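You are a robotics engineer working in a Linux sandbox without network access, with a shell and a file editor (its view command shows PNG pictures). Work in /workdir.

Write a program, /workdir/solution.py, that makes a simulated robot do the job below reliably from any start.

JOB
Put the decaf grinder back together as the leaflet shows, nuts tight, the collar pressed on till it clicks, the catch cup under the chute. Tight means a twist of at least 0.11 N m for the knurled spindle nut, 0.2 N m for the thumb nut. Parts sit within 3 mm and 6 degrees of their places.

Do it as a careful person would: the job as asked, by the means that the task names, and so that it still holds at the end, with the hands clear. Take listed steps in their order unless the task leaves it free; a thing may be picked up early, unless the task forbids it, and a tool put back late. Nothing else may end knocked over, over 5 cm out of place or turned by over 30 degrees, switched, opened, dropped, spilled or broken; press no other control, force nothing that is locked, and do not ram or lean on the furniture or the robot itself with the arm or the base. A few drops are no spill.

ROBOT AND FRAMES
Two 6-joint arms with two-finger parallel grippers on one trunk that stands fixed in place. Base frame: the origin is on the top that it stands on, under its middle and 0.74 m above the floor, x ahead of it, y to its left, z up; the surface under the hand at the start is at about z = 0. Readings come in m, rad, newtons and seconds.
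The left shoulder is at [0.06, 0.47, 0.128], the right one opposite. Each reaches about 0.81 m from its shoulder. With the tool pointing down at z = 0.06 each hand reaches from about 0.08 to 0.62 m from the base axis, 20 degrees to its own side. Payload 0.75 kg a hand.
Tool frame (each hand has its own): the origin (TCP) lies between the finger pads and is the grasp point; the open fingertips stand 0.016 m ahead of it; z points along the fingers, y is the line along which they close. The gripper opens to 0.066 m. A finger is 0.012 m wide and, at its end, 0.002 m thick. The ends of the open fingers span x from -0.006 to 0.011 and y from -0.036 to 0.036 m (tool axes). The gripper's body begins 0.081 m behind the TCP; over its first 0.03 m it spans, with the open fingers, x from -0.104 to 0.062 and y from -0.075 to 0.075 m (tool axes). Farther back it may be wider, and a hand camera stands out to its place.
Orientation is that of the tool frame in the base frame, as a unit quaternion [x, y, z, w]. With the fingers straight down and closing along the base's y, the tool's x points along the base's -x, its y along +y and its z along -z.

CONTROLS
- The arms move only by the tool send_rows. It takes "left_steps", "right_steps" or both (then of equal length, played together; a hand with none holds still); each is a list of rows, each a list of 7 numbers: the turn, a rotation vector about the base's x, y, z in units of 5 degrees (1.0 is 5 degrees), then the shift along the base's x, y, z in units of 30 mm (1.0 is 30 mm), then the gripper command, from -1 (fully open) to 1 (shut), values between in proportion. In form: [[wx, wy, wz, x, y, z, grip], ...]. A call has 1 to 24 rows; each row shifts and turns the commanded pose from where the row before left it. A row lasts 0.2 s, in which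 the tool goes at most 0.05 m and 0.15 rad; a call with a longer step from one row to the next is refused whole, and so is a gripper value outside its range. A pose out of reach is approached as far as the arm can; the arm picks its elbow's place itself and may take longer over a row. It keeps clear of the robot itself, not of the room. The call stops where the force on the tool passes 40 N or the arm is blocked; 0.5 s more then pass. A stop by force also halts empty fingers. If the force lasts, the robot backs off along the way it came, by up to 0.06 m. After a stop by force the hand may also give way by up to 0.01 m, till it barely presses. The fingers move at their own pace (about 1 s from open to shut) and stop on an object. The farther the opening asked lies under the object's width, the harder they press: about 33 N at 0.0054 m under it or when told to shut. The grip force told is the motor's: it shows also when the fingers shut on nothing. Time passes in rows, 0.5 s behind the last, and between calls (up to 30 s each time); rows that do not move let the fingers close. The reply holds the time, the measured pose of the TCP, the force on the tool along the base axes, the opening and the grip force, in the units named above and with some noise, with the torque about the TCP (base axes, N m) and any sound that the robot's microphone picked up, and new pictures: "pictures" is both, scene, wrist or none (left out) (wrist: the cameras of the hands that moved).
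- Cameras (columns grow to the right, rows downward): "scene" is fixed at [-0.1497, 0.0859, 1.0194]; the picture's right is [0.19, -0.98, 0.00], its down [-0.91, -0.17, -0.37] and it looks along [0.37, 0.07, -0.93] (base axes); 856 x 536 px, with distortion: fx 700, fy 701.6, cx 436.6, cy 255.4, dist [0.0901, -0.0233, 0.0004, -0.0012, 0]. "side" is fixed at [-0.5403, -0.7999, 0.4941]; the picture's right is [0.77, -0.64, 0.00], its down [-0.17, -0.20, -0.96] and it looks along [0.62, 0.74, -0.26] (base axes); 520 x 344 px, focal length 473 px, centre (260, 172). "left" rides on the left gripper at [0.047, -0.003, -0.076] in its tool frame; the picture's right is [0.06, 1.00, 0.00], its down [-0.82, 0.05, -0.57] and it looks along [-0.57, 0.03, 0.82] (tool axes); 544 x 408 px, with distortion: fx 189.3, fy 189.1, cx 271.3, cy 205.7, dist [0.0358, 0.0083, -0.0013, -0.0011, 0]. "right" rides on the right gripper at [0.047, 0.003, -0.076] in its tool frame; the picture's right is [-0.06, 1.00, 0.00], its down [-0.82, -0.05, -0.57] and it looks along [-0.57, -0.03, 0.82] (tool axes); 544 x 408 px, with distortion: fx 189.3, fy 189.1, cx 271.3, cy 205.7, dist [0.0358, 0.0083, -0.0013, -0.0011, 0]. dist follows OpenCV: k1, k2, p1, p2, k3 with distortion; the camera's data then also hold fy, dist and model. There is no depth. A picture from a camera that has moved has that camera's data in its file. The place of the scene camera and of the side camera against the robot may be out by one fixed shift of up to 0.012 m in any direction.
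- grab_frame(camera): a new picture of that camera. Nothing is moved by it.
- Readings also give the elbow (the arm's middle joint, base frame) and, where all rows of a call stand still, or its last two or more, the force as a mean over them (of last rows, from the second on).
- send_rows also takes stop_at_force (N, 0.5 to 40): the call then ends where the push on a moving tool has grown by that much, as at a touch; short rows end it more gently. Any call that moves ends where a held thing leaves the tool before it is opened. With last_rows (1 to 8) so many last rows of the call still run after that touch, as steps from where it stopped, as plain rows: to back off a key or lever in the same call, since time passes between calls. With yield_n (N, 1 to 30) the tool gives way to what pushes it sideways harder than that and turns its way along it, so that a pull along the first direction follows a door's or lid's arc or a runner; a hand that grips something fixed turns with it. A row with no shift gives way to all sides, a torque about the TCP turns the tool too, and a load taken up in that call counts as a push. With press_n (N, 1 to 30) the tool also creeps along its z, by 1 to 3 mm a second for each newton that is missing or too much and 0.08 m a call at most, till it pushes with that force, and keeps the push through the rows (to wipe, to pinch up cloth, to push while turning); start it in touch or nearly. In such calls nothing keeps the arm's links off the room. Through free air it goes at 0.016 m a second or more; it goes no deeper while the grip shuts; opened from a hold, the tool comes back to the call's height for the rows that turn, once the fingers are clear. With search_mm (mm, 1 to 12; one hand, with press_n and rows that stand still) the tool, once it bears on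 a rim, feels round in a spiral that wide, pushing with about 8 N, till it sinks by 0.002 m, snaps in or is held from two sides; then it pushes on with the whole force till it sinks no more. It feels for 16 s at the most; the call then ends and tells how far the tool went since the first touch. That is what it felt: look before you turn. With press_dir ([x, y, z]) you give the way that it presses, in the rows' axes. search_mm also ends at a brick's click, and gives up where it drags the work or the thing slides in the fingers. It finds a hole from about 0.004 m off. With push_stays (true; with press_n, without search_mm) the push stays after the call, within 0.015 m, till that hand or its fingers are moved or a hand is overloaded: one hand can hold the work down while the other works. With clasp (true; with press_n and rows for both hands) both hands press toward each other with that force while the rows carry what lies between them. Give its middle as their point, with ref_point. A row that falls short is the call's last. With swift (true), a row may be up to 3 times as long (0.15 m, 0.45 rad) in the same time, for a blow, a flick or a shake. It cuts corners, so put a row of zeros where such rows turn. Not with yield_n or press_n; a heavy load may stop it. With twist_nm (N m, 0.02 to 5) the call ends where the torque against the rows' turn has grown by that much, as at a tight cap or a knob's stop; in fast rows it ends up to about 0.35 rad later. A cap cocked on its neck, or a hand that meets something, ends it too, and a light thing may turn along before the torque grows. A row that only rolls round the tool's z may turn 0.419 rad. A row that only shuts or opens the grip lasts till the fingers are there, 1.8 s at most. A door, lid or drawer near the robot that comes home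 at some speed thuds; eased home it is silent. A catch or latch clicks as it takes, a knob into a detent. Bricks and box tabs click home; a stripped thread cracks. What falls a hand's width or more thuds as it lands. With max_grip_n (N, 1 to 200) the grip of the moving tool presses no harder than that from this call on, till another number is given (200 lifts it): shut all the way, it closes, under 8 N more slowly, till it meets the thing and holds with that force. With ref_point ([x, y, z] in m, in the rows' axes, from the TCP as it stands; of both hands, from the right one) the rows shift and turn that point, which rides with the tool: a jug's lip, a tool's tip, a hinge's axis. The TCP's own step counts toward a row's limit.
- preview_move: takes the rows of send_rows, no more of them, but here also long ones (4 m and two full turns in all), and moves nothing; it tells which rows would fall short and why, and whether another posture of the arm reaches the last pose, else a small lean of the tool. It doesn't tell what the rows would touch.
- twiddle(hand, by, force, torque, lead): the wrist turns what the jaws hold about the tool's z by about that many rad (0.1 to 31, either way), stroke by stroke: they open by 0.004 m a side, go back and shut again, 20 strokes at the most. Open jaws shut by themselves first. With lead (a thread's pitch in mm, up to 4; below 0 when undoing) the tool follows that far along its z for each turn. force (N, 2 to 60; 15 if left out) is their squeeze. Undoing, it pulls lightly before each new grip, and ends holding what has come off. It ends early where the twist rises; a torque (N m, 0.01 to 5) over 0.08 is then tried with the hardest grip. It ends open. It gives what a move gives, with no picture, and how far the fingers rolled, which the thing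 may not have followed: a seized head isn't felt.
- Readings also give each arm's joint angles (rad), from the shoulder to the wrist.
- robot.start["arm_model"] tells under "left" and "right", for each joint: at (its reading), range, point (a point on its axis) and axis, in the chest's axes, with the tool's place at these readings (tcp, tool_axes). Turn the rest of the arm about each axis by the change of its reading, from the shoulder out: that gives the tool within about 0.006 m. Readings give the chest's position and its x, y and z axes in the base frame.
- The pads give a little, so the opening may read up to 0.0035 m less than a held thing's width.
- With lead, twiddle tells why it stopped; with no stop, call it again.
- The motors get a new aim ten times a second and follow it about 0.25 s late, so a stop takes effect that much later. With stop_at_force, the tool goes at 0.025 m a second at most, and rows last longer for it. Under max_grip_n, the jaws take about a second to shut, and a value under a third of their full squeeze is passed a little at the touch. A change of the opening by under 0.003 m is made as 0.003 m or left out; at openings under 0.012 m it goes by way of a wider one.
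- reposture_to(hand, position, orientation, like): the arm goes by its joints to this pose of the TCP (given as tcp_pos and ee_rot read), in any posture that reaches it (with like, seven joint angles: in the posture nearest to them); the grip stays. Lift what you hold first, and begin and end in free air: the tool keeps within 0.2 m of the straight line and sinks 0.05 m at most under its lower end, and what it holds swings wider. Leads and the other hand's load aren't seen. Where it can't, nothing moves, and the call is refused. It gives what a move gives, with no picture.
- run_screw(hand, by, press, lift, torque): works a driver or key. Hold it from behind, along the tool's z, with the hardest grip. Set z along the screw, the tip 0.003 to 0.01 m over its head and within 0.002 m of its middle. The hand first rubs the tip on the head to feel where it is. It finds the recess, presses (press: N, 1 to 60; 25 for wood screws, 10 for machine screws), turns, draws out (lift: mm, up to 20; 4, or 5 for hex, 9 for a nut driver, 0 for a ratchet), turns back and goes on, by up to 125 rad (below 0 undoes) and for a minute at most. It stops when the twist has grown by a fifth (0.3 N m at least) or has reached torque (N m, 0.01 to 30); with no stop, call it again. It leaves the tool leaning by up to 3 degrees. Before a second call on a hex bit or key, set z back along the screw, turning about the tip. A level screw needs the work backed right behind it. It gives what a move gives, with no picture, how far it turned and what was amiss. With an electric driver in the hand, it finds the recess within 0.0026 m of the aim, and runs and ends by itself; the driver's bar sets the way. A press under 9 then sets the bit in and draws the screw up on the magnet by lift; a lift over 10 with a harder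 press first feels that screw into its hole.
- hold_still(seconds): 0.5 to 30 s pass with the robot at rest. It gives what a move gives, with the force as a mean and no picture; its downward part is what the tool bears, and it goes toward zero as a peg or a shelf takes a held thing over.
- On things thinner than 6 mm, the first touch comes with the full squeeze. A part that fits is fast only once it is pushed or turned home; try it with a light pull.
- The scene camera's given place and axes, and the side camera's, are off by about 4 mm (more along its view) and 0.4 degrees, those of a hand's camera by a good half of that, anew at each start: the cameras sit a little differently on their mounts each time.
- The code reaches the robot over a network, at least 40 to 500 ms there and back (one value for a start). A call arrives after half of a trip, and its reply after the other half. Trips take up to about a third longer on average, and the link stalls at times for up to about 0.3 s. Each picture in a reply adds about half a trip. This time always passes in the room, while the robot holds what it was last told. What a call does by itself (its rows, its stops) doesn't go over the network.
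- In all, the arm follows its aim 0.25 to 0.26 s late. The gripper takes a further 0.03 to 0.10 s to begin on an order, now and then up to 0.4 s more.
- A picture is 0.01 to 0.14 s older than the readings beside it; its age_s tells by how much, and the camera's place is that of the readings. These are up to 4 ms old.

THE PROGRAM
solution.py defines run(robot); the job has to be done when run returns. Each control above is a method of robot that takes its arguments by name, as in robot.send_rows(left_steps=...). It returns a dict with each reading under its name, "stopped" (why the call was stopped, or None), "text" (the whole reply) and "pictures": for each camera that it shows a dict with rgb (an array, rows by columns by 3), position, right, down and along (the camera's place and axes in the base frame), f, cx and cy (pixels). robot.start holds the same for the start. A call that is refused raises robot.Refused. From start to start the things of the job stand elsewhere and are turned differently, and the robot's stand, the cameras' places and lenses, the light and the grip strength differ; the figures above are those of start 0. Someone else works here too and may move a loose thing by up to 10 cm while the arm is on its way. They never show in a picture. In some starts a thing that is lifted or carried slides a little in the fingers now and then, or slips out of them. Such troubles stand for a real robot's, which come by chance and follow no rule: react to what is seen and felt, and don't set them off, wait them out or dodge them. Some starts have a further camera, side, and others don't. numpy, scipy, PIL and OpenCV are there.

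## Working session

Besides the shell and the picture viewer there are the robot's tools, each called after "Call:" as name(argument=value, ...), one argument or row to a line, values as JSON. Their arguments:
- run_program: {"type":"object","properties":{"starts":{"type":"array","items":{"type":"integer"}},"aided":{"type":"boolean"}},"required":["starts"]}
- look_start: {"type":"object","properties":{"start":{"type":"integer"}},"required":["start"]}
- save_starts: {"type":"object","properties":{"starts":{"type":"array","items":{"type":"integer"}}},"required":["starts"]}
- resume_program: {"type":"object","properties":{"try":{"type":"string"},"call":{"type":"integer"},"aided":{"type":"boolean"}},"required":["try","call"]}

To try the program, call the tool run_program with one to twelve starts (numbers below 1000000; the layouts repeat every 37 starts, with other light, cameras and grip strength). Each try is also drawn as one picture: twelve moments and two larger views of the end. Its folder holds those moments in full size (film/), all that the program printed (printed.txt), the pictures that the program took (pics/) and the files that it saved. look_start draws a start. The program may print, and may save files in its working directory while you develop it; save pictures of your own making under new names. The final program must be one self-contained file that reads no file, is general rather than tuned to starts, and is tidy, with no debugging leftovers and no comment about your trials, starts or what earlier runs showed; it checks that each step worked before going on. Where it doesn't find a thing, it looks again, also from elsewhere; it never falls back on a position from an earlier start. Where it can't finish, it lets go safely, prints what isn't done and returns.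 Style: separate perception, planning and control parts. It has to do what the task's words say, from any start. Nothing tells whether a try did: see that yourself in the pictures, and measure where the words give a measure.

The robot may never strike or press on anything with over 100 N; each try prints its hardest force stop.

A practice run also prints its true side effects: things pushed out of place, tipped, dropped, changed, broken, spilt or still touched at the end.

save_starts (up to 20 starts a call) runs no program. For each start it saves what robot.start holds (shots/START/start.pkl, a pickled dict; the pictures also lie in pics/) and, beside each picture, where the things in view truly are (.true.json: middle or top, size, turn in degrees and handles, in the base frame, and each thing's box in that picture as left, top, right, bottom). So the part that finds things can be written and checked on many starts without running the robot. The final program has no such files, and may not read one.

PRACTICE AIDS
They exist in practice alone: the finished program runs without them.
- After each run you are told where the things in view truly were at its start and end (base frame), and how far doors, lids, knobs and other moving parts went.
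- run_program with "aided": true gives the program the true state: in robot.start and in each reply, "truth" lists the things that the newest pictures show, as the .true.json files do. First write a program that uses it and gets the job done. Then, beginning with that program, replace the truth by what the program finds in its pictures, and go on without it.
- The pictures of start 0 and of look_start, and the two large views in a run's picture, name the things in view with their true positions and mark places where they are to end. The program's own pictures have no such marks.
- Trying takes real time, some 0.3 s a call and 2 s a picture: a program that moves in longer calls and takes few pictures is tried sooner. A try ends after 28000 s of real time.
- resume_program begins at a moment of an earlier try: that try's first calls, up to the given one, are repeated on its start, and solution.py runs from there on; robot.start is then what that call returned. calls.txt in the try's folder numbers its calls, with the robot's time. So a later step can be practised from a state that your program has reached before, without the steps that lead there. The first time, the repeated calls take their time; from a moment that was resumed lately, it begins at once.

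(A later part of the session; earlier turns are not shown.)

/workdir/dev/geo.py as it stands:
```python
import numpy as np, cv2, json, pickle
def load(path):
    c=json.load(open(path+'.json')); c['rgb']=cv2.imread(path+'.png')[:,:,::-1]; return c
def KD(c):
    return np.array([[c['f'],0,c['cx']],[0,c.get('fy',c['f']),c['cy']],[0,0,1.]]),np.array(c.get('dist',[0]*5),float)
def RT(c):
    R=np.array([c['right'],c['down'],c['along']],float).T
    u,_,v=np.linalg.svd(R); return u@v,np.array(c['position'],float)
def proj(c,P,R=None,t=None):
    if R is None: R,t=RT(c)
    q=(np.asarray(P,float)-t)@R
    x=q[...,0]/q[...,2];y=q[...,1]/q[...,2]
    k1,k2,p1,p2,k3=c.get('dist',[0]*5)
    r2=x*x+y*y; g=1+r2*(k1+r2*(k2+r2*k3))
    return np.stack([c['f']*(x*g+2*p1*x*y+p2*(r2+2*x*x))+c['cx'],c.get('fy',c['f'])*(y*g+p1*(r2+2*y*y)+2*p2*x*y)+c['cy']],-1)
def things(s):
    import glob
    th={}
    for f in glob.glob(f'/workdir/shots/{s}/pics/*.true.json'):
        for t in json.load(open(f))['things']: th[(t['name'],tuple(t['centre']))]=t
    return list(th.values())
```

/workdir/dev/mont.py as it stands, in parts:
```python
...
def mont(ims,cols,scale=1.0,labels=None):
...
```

View /workdir/dev/v/a.png

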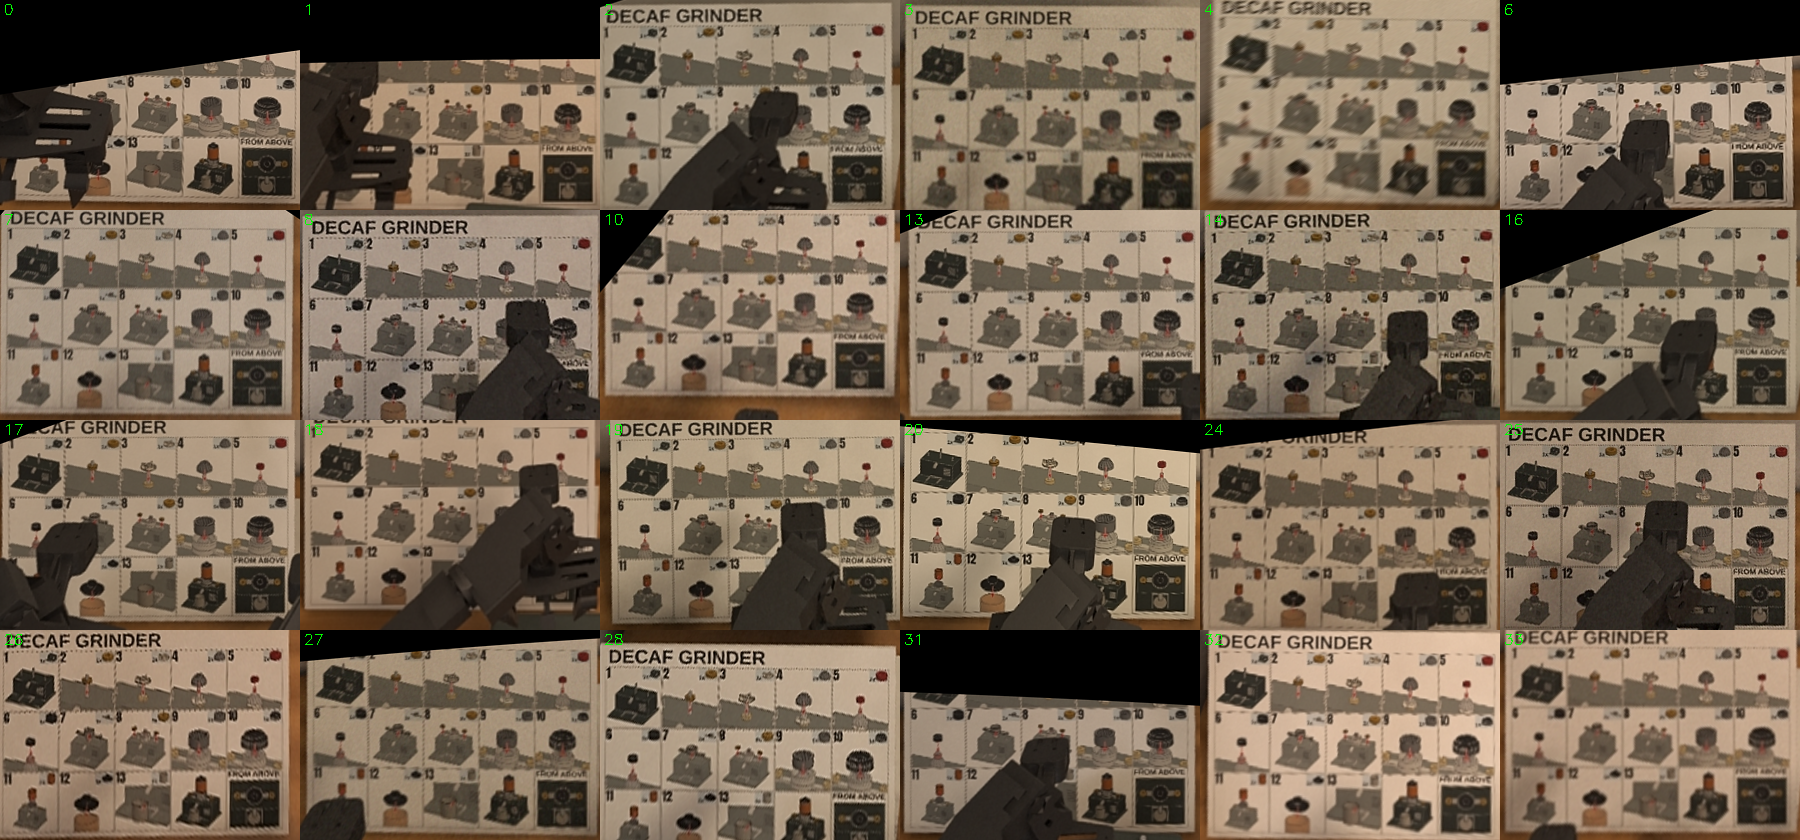

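```bash
cd /workdir; python3 - <<'E'
import sys; sys.path.insert(0,'/workdir/dev')
from geo import *; from mont import mont
D=pickle.load(open('runs/004_start0/rec.pkl','rb'))['rec']
ims=[];lab=[]
for i,r in enumerate(D):
    if r['tag']=='motor': continue
    n='catch cup' if r['tag']=='cup' else r['tag']
    c=[t for t in r['truth'] if t['name']==n and 'box' in t]
    if not c: continue
    t=min(c,key=lambda t:np.linalg.norm(np.array(t['centre'][:2])-r['cmd'][0][:2]))
    if r['cmd'][0][2]>0.19: continue
    b=t['box']; cx,cy=(b[0]+b[2])/2,(b[1]+b[3])/2; s=max(b[2]-b[0],b[3]-b[1])*1.3
    M=np.array([[300/s,0,150-cx*300/s],[0,300/s,150-cy*300/s]])
    im=cv2.warpAffine(r['pic']['rgb'][:,:,::-1].copy(),M,(300,300),flags=cv2.INTER_CUBIC)
    im=(255*(im/255.)**0.7).astype(np.uint8)
    ims.append(im);lab.append(f'{i} {n} {s:.0f}')
cv2.imwrite('/workdir/dev/v/a.png',mont(ims,6,1,lab))
ims=[(255*(r['pic']['rgb'][:,:,::-1]/255.)**0.7).astype(np.uint8) for r in D if r['tag']=='motor']
cv2.imwrite('/workdir/dev/v/b.png',mont([ims[i] for i in (0,1,3,5,7,9,11,12,13)],3,1.1))
E
```

```text
Traceback (most recent call last):
  File "<stdin>", line 17, in <module>
  File "/workdir/dev/mont.py", line 4, in mont
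    h=max(i.shape[0] for i in ims);w=max(i.shape[1] for i in ims)
ValueError: max() iterable argument is empty
```

View /workdir/dev/v/a.png

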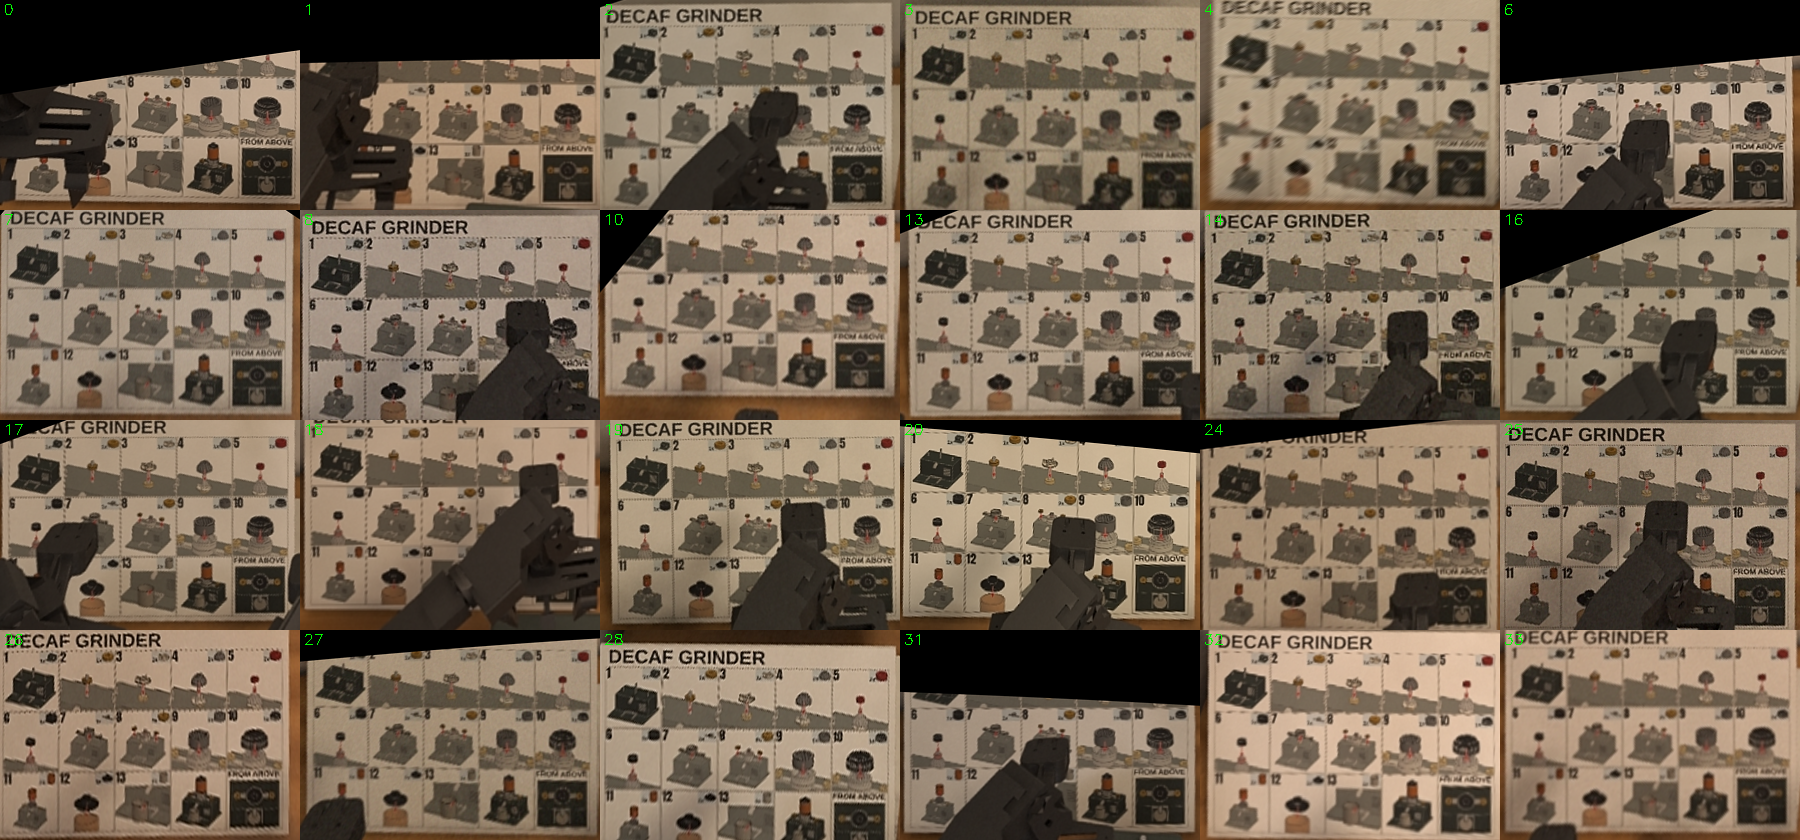

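View /workdir/dev/v/b.png

```text
The path /workdir/dev/v/b.png does not exist. Please provide a valid path.
```

```bash
cd /workdir; python3 - <<'E'
import sys; sys.path.insert(0,'/workdir/dev')
from geo import *; from mont import mont
D=pickle.load(open('runs/004_start0/rec.pkl','rb'))['rec']
print(D[1]['truth'][:2]); 
ims=[];lab=[]
for i,r in enumerate(D):
    if r['tag']=='motor': continue
    n='catch cup' if r['tag']=='cup' else r['tag']
    c=[t for t in things(0) if t['name']==n]
    t=min(c,key=lambda t:np.linalg.norm(np.array(t['centre'][:2])-r['cmd'][0][:2]))
    if r['cmd'][0][2]>0.19: continue
    cx,cy=proj(r['pic'],t['centre']); s=max(t['size'])*189/np.linalg.norm(r['pic']['position']-t['centre'])*1.5+20
    M=np.array([[300/s,0,150-cx*300/s],[0,300/s,150-cy*300/s]])
    im=cv2.warpAffine(r['pic']['rgb'][:,:,::-1].copy(),M,(300,300),flags=cv2.INTER_CUBIC)
    im=(255*(im/255.)**0.7).astype(np.uint8)
    ims.append(im);lab.append(f'{i} {n} {s:.0f}')
cv2.imwrite('/workdir/dev/v/a.png',mont(ims,6,1,lab))
ims=[(255*(r['pic']['rgb'][:,:,::-1]/255.)**0.7).astype(np.uint8) for r in D if r['tag']=='motor']
cv2.imwrite('/workdir/dev/v/b.png',mont([ims[i] for i in (0,1,3,5,7,9,11,12,13)],3,1.1))
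E
```

```text
[{'name': 'grinder motor', 'centre': [0.324, 0.17, 0.078], 'size': [0.19, 0.182, 0.155], 'yaw': -90.0, 'tilt': 0, 'foot_top_z': [0.0, 0.155]}, {'name': 'brass bearing', 'centre': [0.136, 0.265, 0.004], 'size': [0.022, 0.021, 0.008], 'yaw': 5.0, 'tilt': 0, 'foot_top_z': [0.0, 0.008]}]
```

View /workdir/dev/v/a.png

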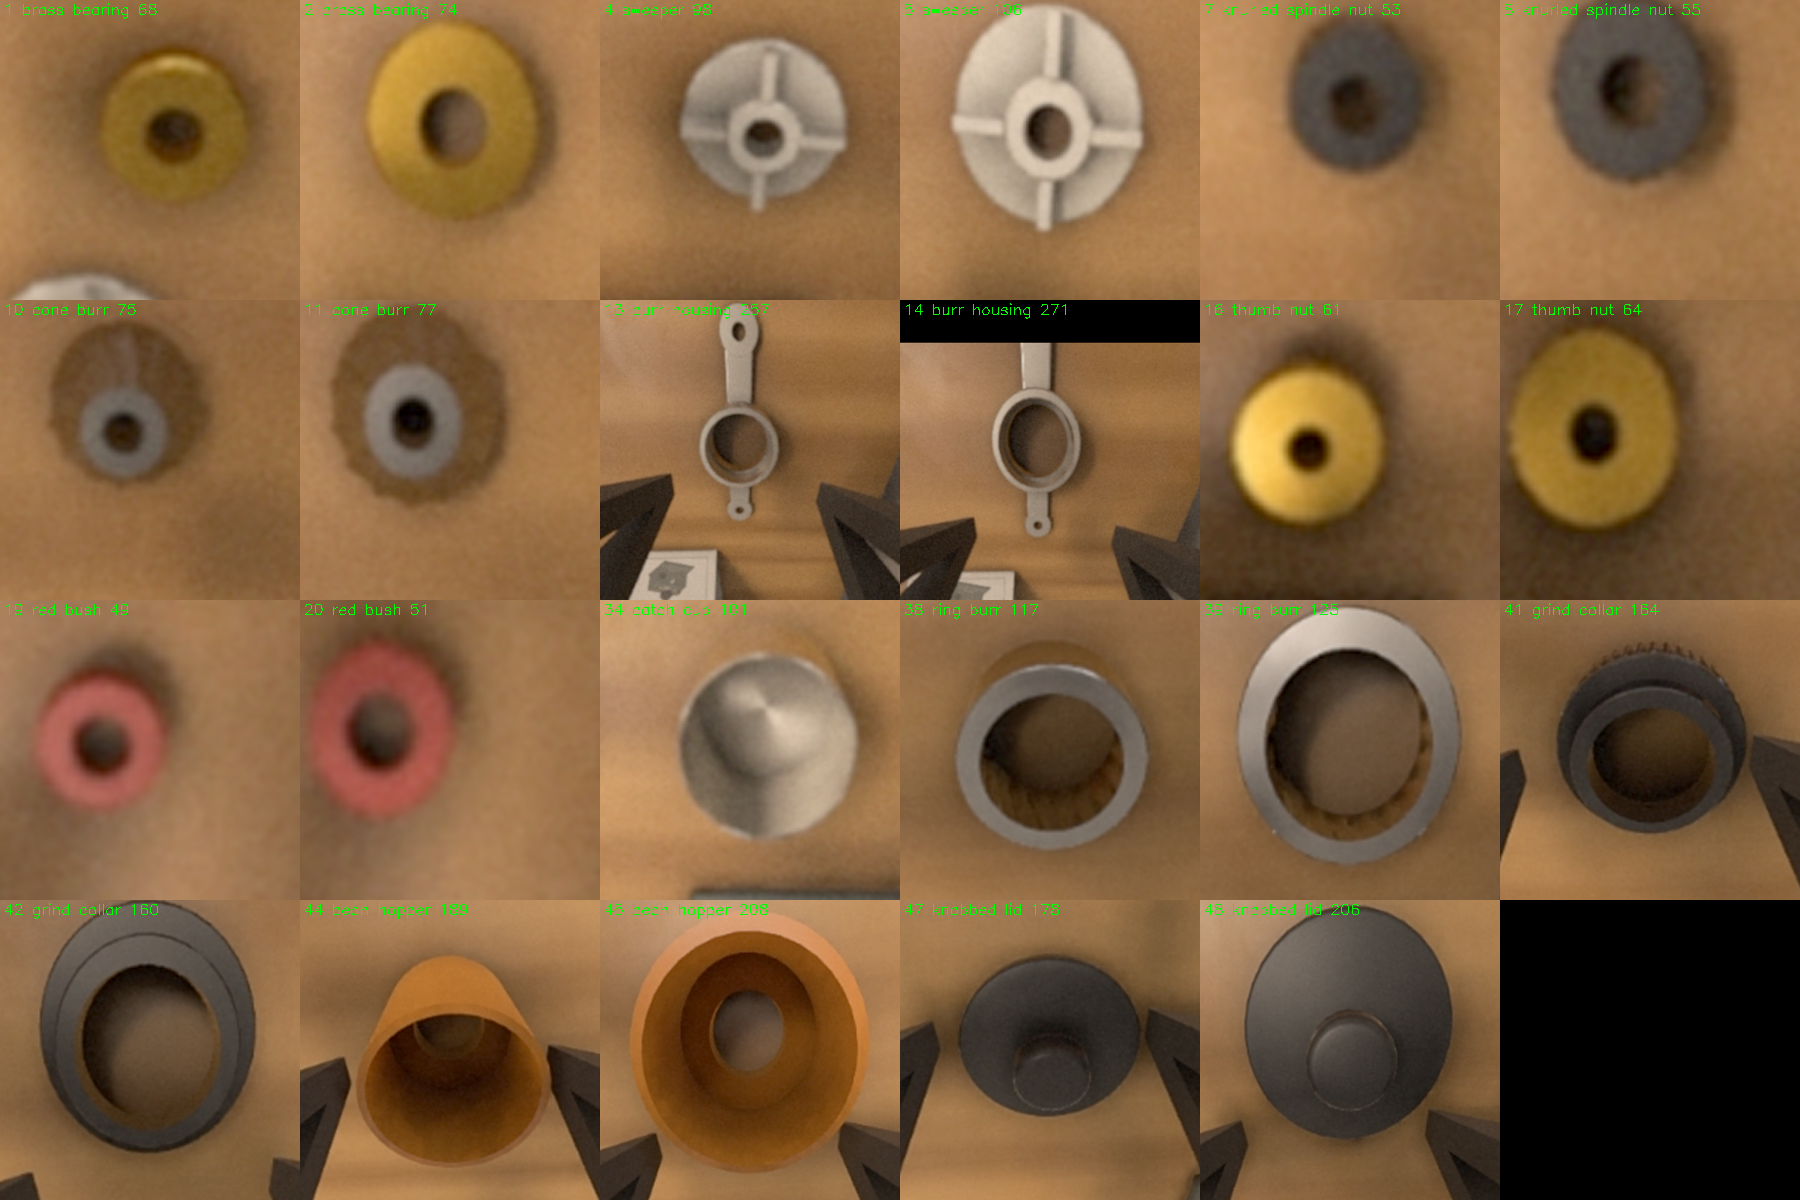

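View /workdir/dev/v/b.png

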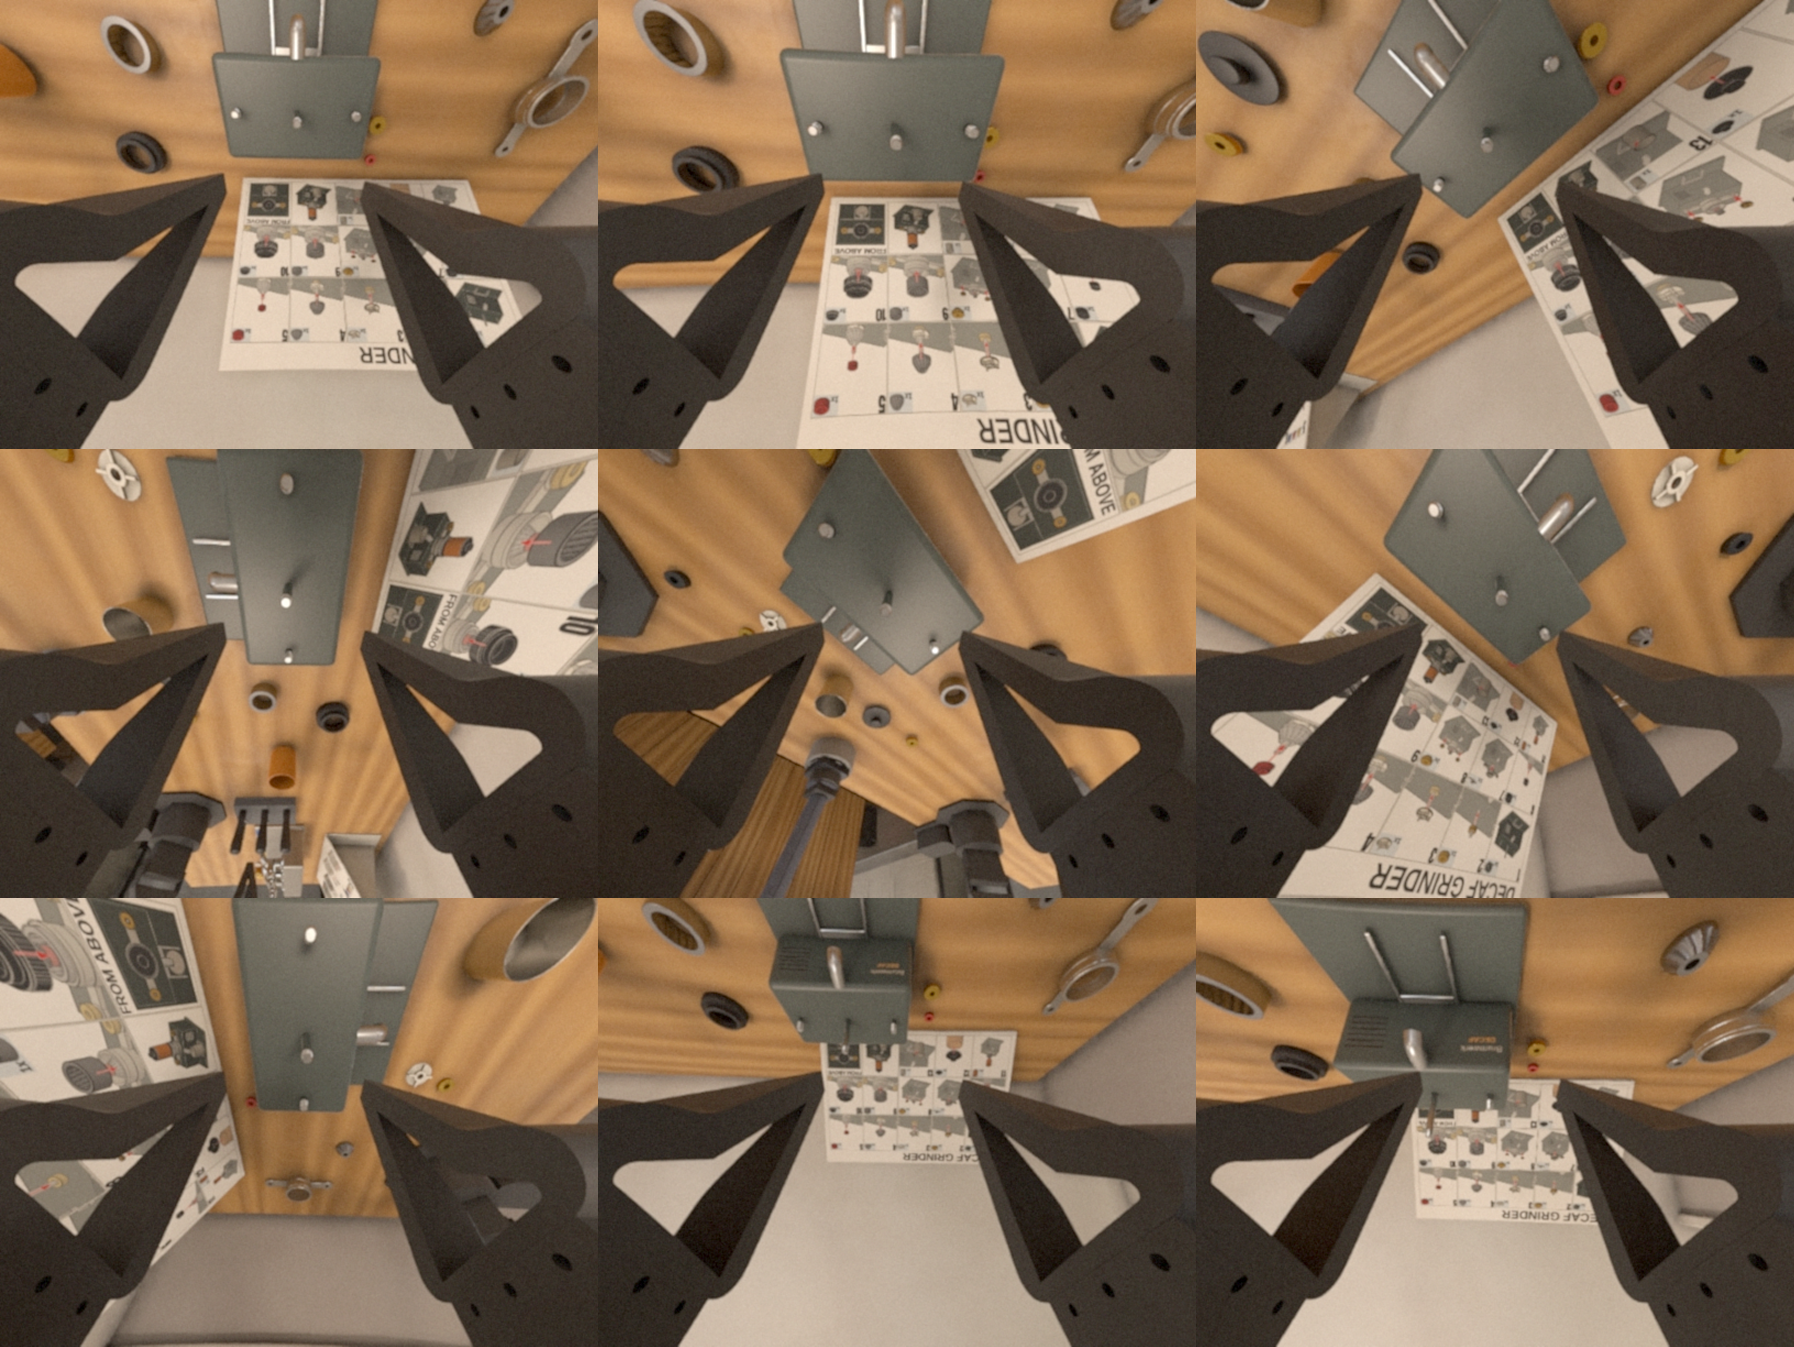

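```bash
cd /workdir; cat >> dev/geo.py <<'E'
from scipy.spatial.transform import Rotation as Rot
def Rz(a): return Rot.from_rotvec([0,0,a]).as_matrix()
def bright(rgb,g=0.7): return np.ascontiguousarray((255*(rgb[:,:,::-1]/255.)**g).astype(np.uint8))
def zoom(im,cx,cy,s,size):
    k=size/s
    M=np.array([[k,0,size/2-cx*k],[0,k,size/2-cy*k]])
    return cv2.warpAffine(im,M,(size,size),flags=cv2.INTER_CUBIC),M
def ticks(im,M,step=10):
    k=M[0,0]
    for a in (0,1):
        lo=-M[a,2]/k; hi=(im.shape[1-a]-M[a,2])/k
        for v in range(int(np.ceil(lo/step))*step,int(hi),step):
            p=int(round(v*k+M[a,2]))
            if a==0: cv2.line(im,(p,0),(p,8),(0,255,255)); cv2.putText(im,str(v),(p-10,20),0,0.35,(0,255,255))
            else: cv2.line(im,(0,p),(8,p),(0,255,255)); cv2.putText(im,str(v),(10,p+4),0,0.35,(0,255,255))
    return im
E
python3 - <<'E'
import sys; sys.path.insert(0,'/workdir/dev')
from geo import *; from mont import mont
D=pickle.load(open('runs/004_start0/rec.pkl','rb'))['rec']
M_=[r for r in D if r['tag']=='motor']
ims=[]
for c,cx,cy,s in ((load('shots/0/pics/000_scene'),443,200,170),(load('shots/4/pics/000_scene'),508,300,170),(M_[13]['pic'],200,110,250),(load('shots/0/pics/000_right'),440,100,220)):
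    im,M=zoom(bright(c['rgb'],0.6),cx,cy,s,800); ims.append(ticks(im,M))
cv2.imwrite('/workdir/dev/v/a.png',mont(ims,2,1))
E
```

```text
(no output)
```

View /workdir/dev/v/a.png

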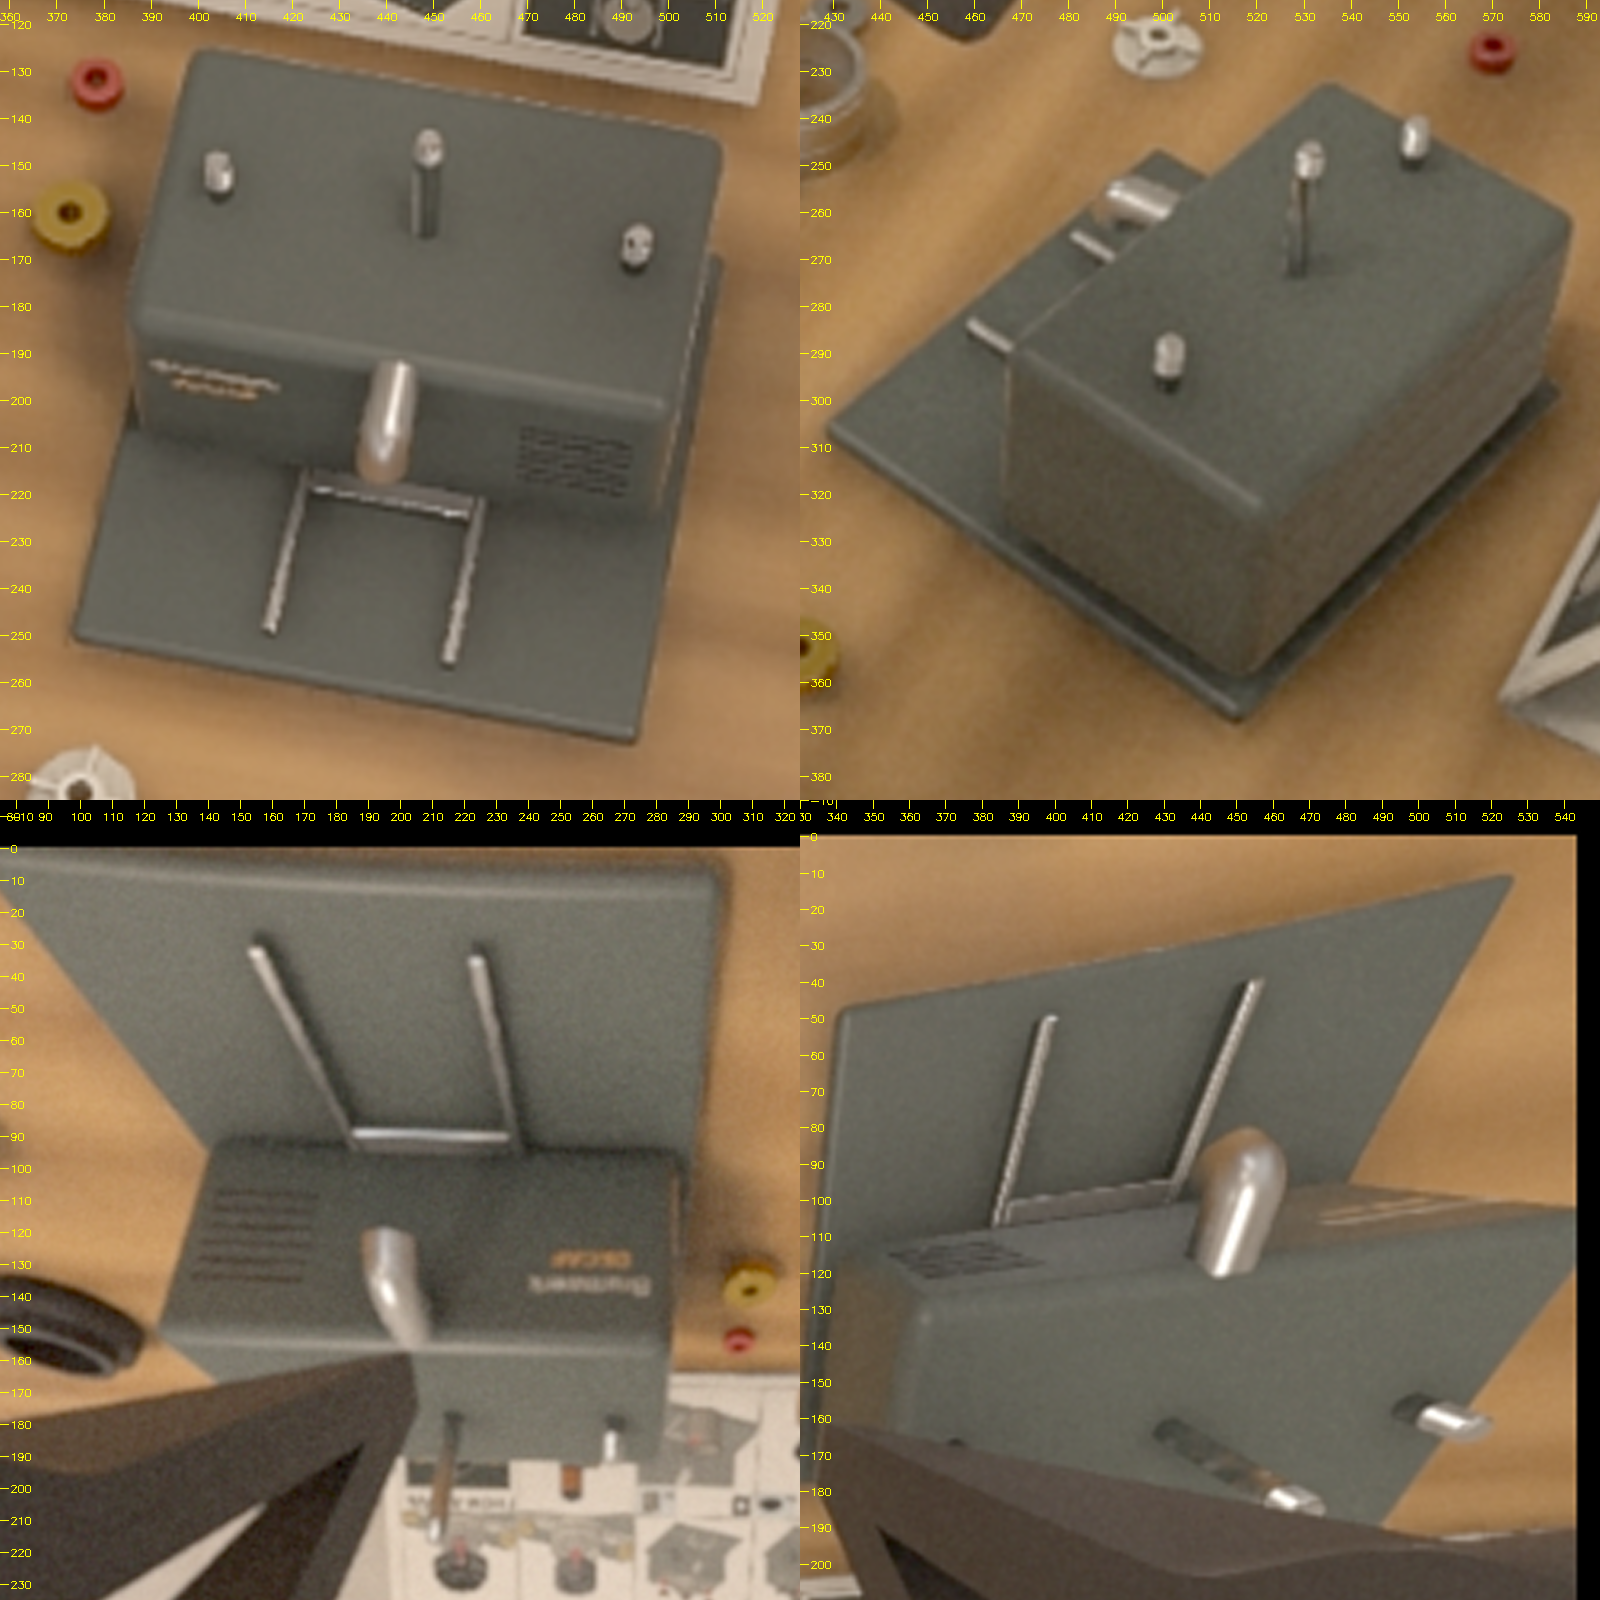

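```bash
cd /workdir; cat >> dev/geo.py <<'E'
def rays(c,uv,R=None,t=None):
    K,d=KD(c); 
    if R is None: R,t=RT(c)
    n=cv2.undistortPoints(np.asarray(uv,float).reshape(-1,1,2),K,d).reshape(-1,2)
    v=np.c_[n,np.ones(len(n))]@R.T
    return v/np.linalg.norm(v,axis=1)[:,None]
def onplane(c,uv,z,R=None,t=None):
    if R is None: R,t=RT(c)
    v=rays(c,uv,R,t); return t+v*((z-t[2])/v[:,2])[:,None]
E
python3 - <<'E'
import sys; sys.path.insert(0,'/workdir/dev')
from geo import *
def L(s,X,Y,cx,cy):
    c=load(f'shots/{s}/pics/000_scene'); m=things(s)[0]; m=[t for t in things(s) if 'motor' in t['name']][0]
    R=Rz(np.radians(m['yaw'])); o=np.array(m['centre'])*[1,1,0]
    v=rays(c,[(X-400)/4.706+cx,(Y-400)/4.706+cy])[0]
    return R.T@(RT(c)[1]-o),R.T@v
def tri(a,b):
    ls=[L(0,*a,443,200),L(4,b[0]-800,b[1],508,300)]
    A=sum(np.eye(3)-np.outer(v,v) for p,v in ls); B=sum((np.eye(3)-np.outer(v,v))@p for p,v in ls)
    return np.round(np.linalg.solve(A,B)*1000,1)
for n,a,b in [('plate fr',(637,745),(828,432)),('plate fl',(73,640),(1158,150)),('top fr',(675,405),(1008,345)),('top bl',(198,50),(1330,80)),('top br',(722,143),(1255,515)),('sp base',(425,228),(1297,268)),('sp tip',(429,143),(1310,152)),('studR b',(636,260),(1170,382)),('studR t',(637,235),(1170,345)),('studL b',(220,195),(1413,160)),('studL t',(219,162),(1417,126)),('railR',(449,660),(972,322)),('railL',(268,630),(1074,235)),('chute',(385,450),(1115,195))]:
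    print(n,tri(a,b))
E
```

```text
plate fr [ 96.3 -84.5   7.5]
plate fl [-91.3 -84.5   9.6]
top fr [ 90.3  -9.8 104.2]
top bl [-49.1  32.1 162.8]
top br [ 90.8  86.3 101.5]
sp base [  3.2  37.1 104.3]
sp tip [  4.1  36.5 156.4]
studR b [ 70.2  37.5 105.8]
studR t [ 69.8  36.6 122.2]
studL b [-62.5  36.4 104.5]
studL t [-61.4  37.2 122. ]
railR [ 32.2 -72.7  21.3]
railL [-27.2 -73.4  20. ]
chute [  4.2 -34.8  89.8]
```

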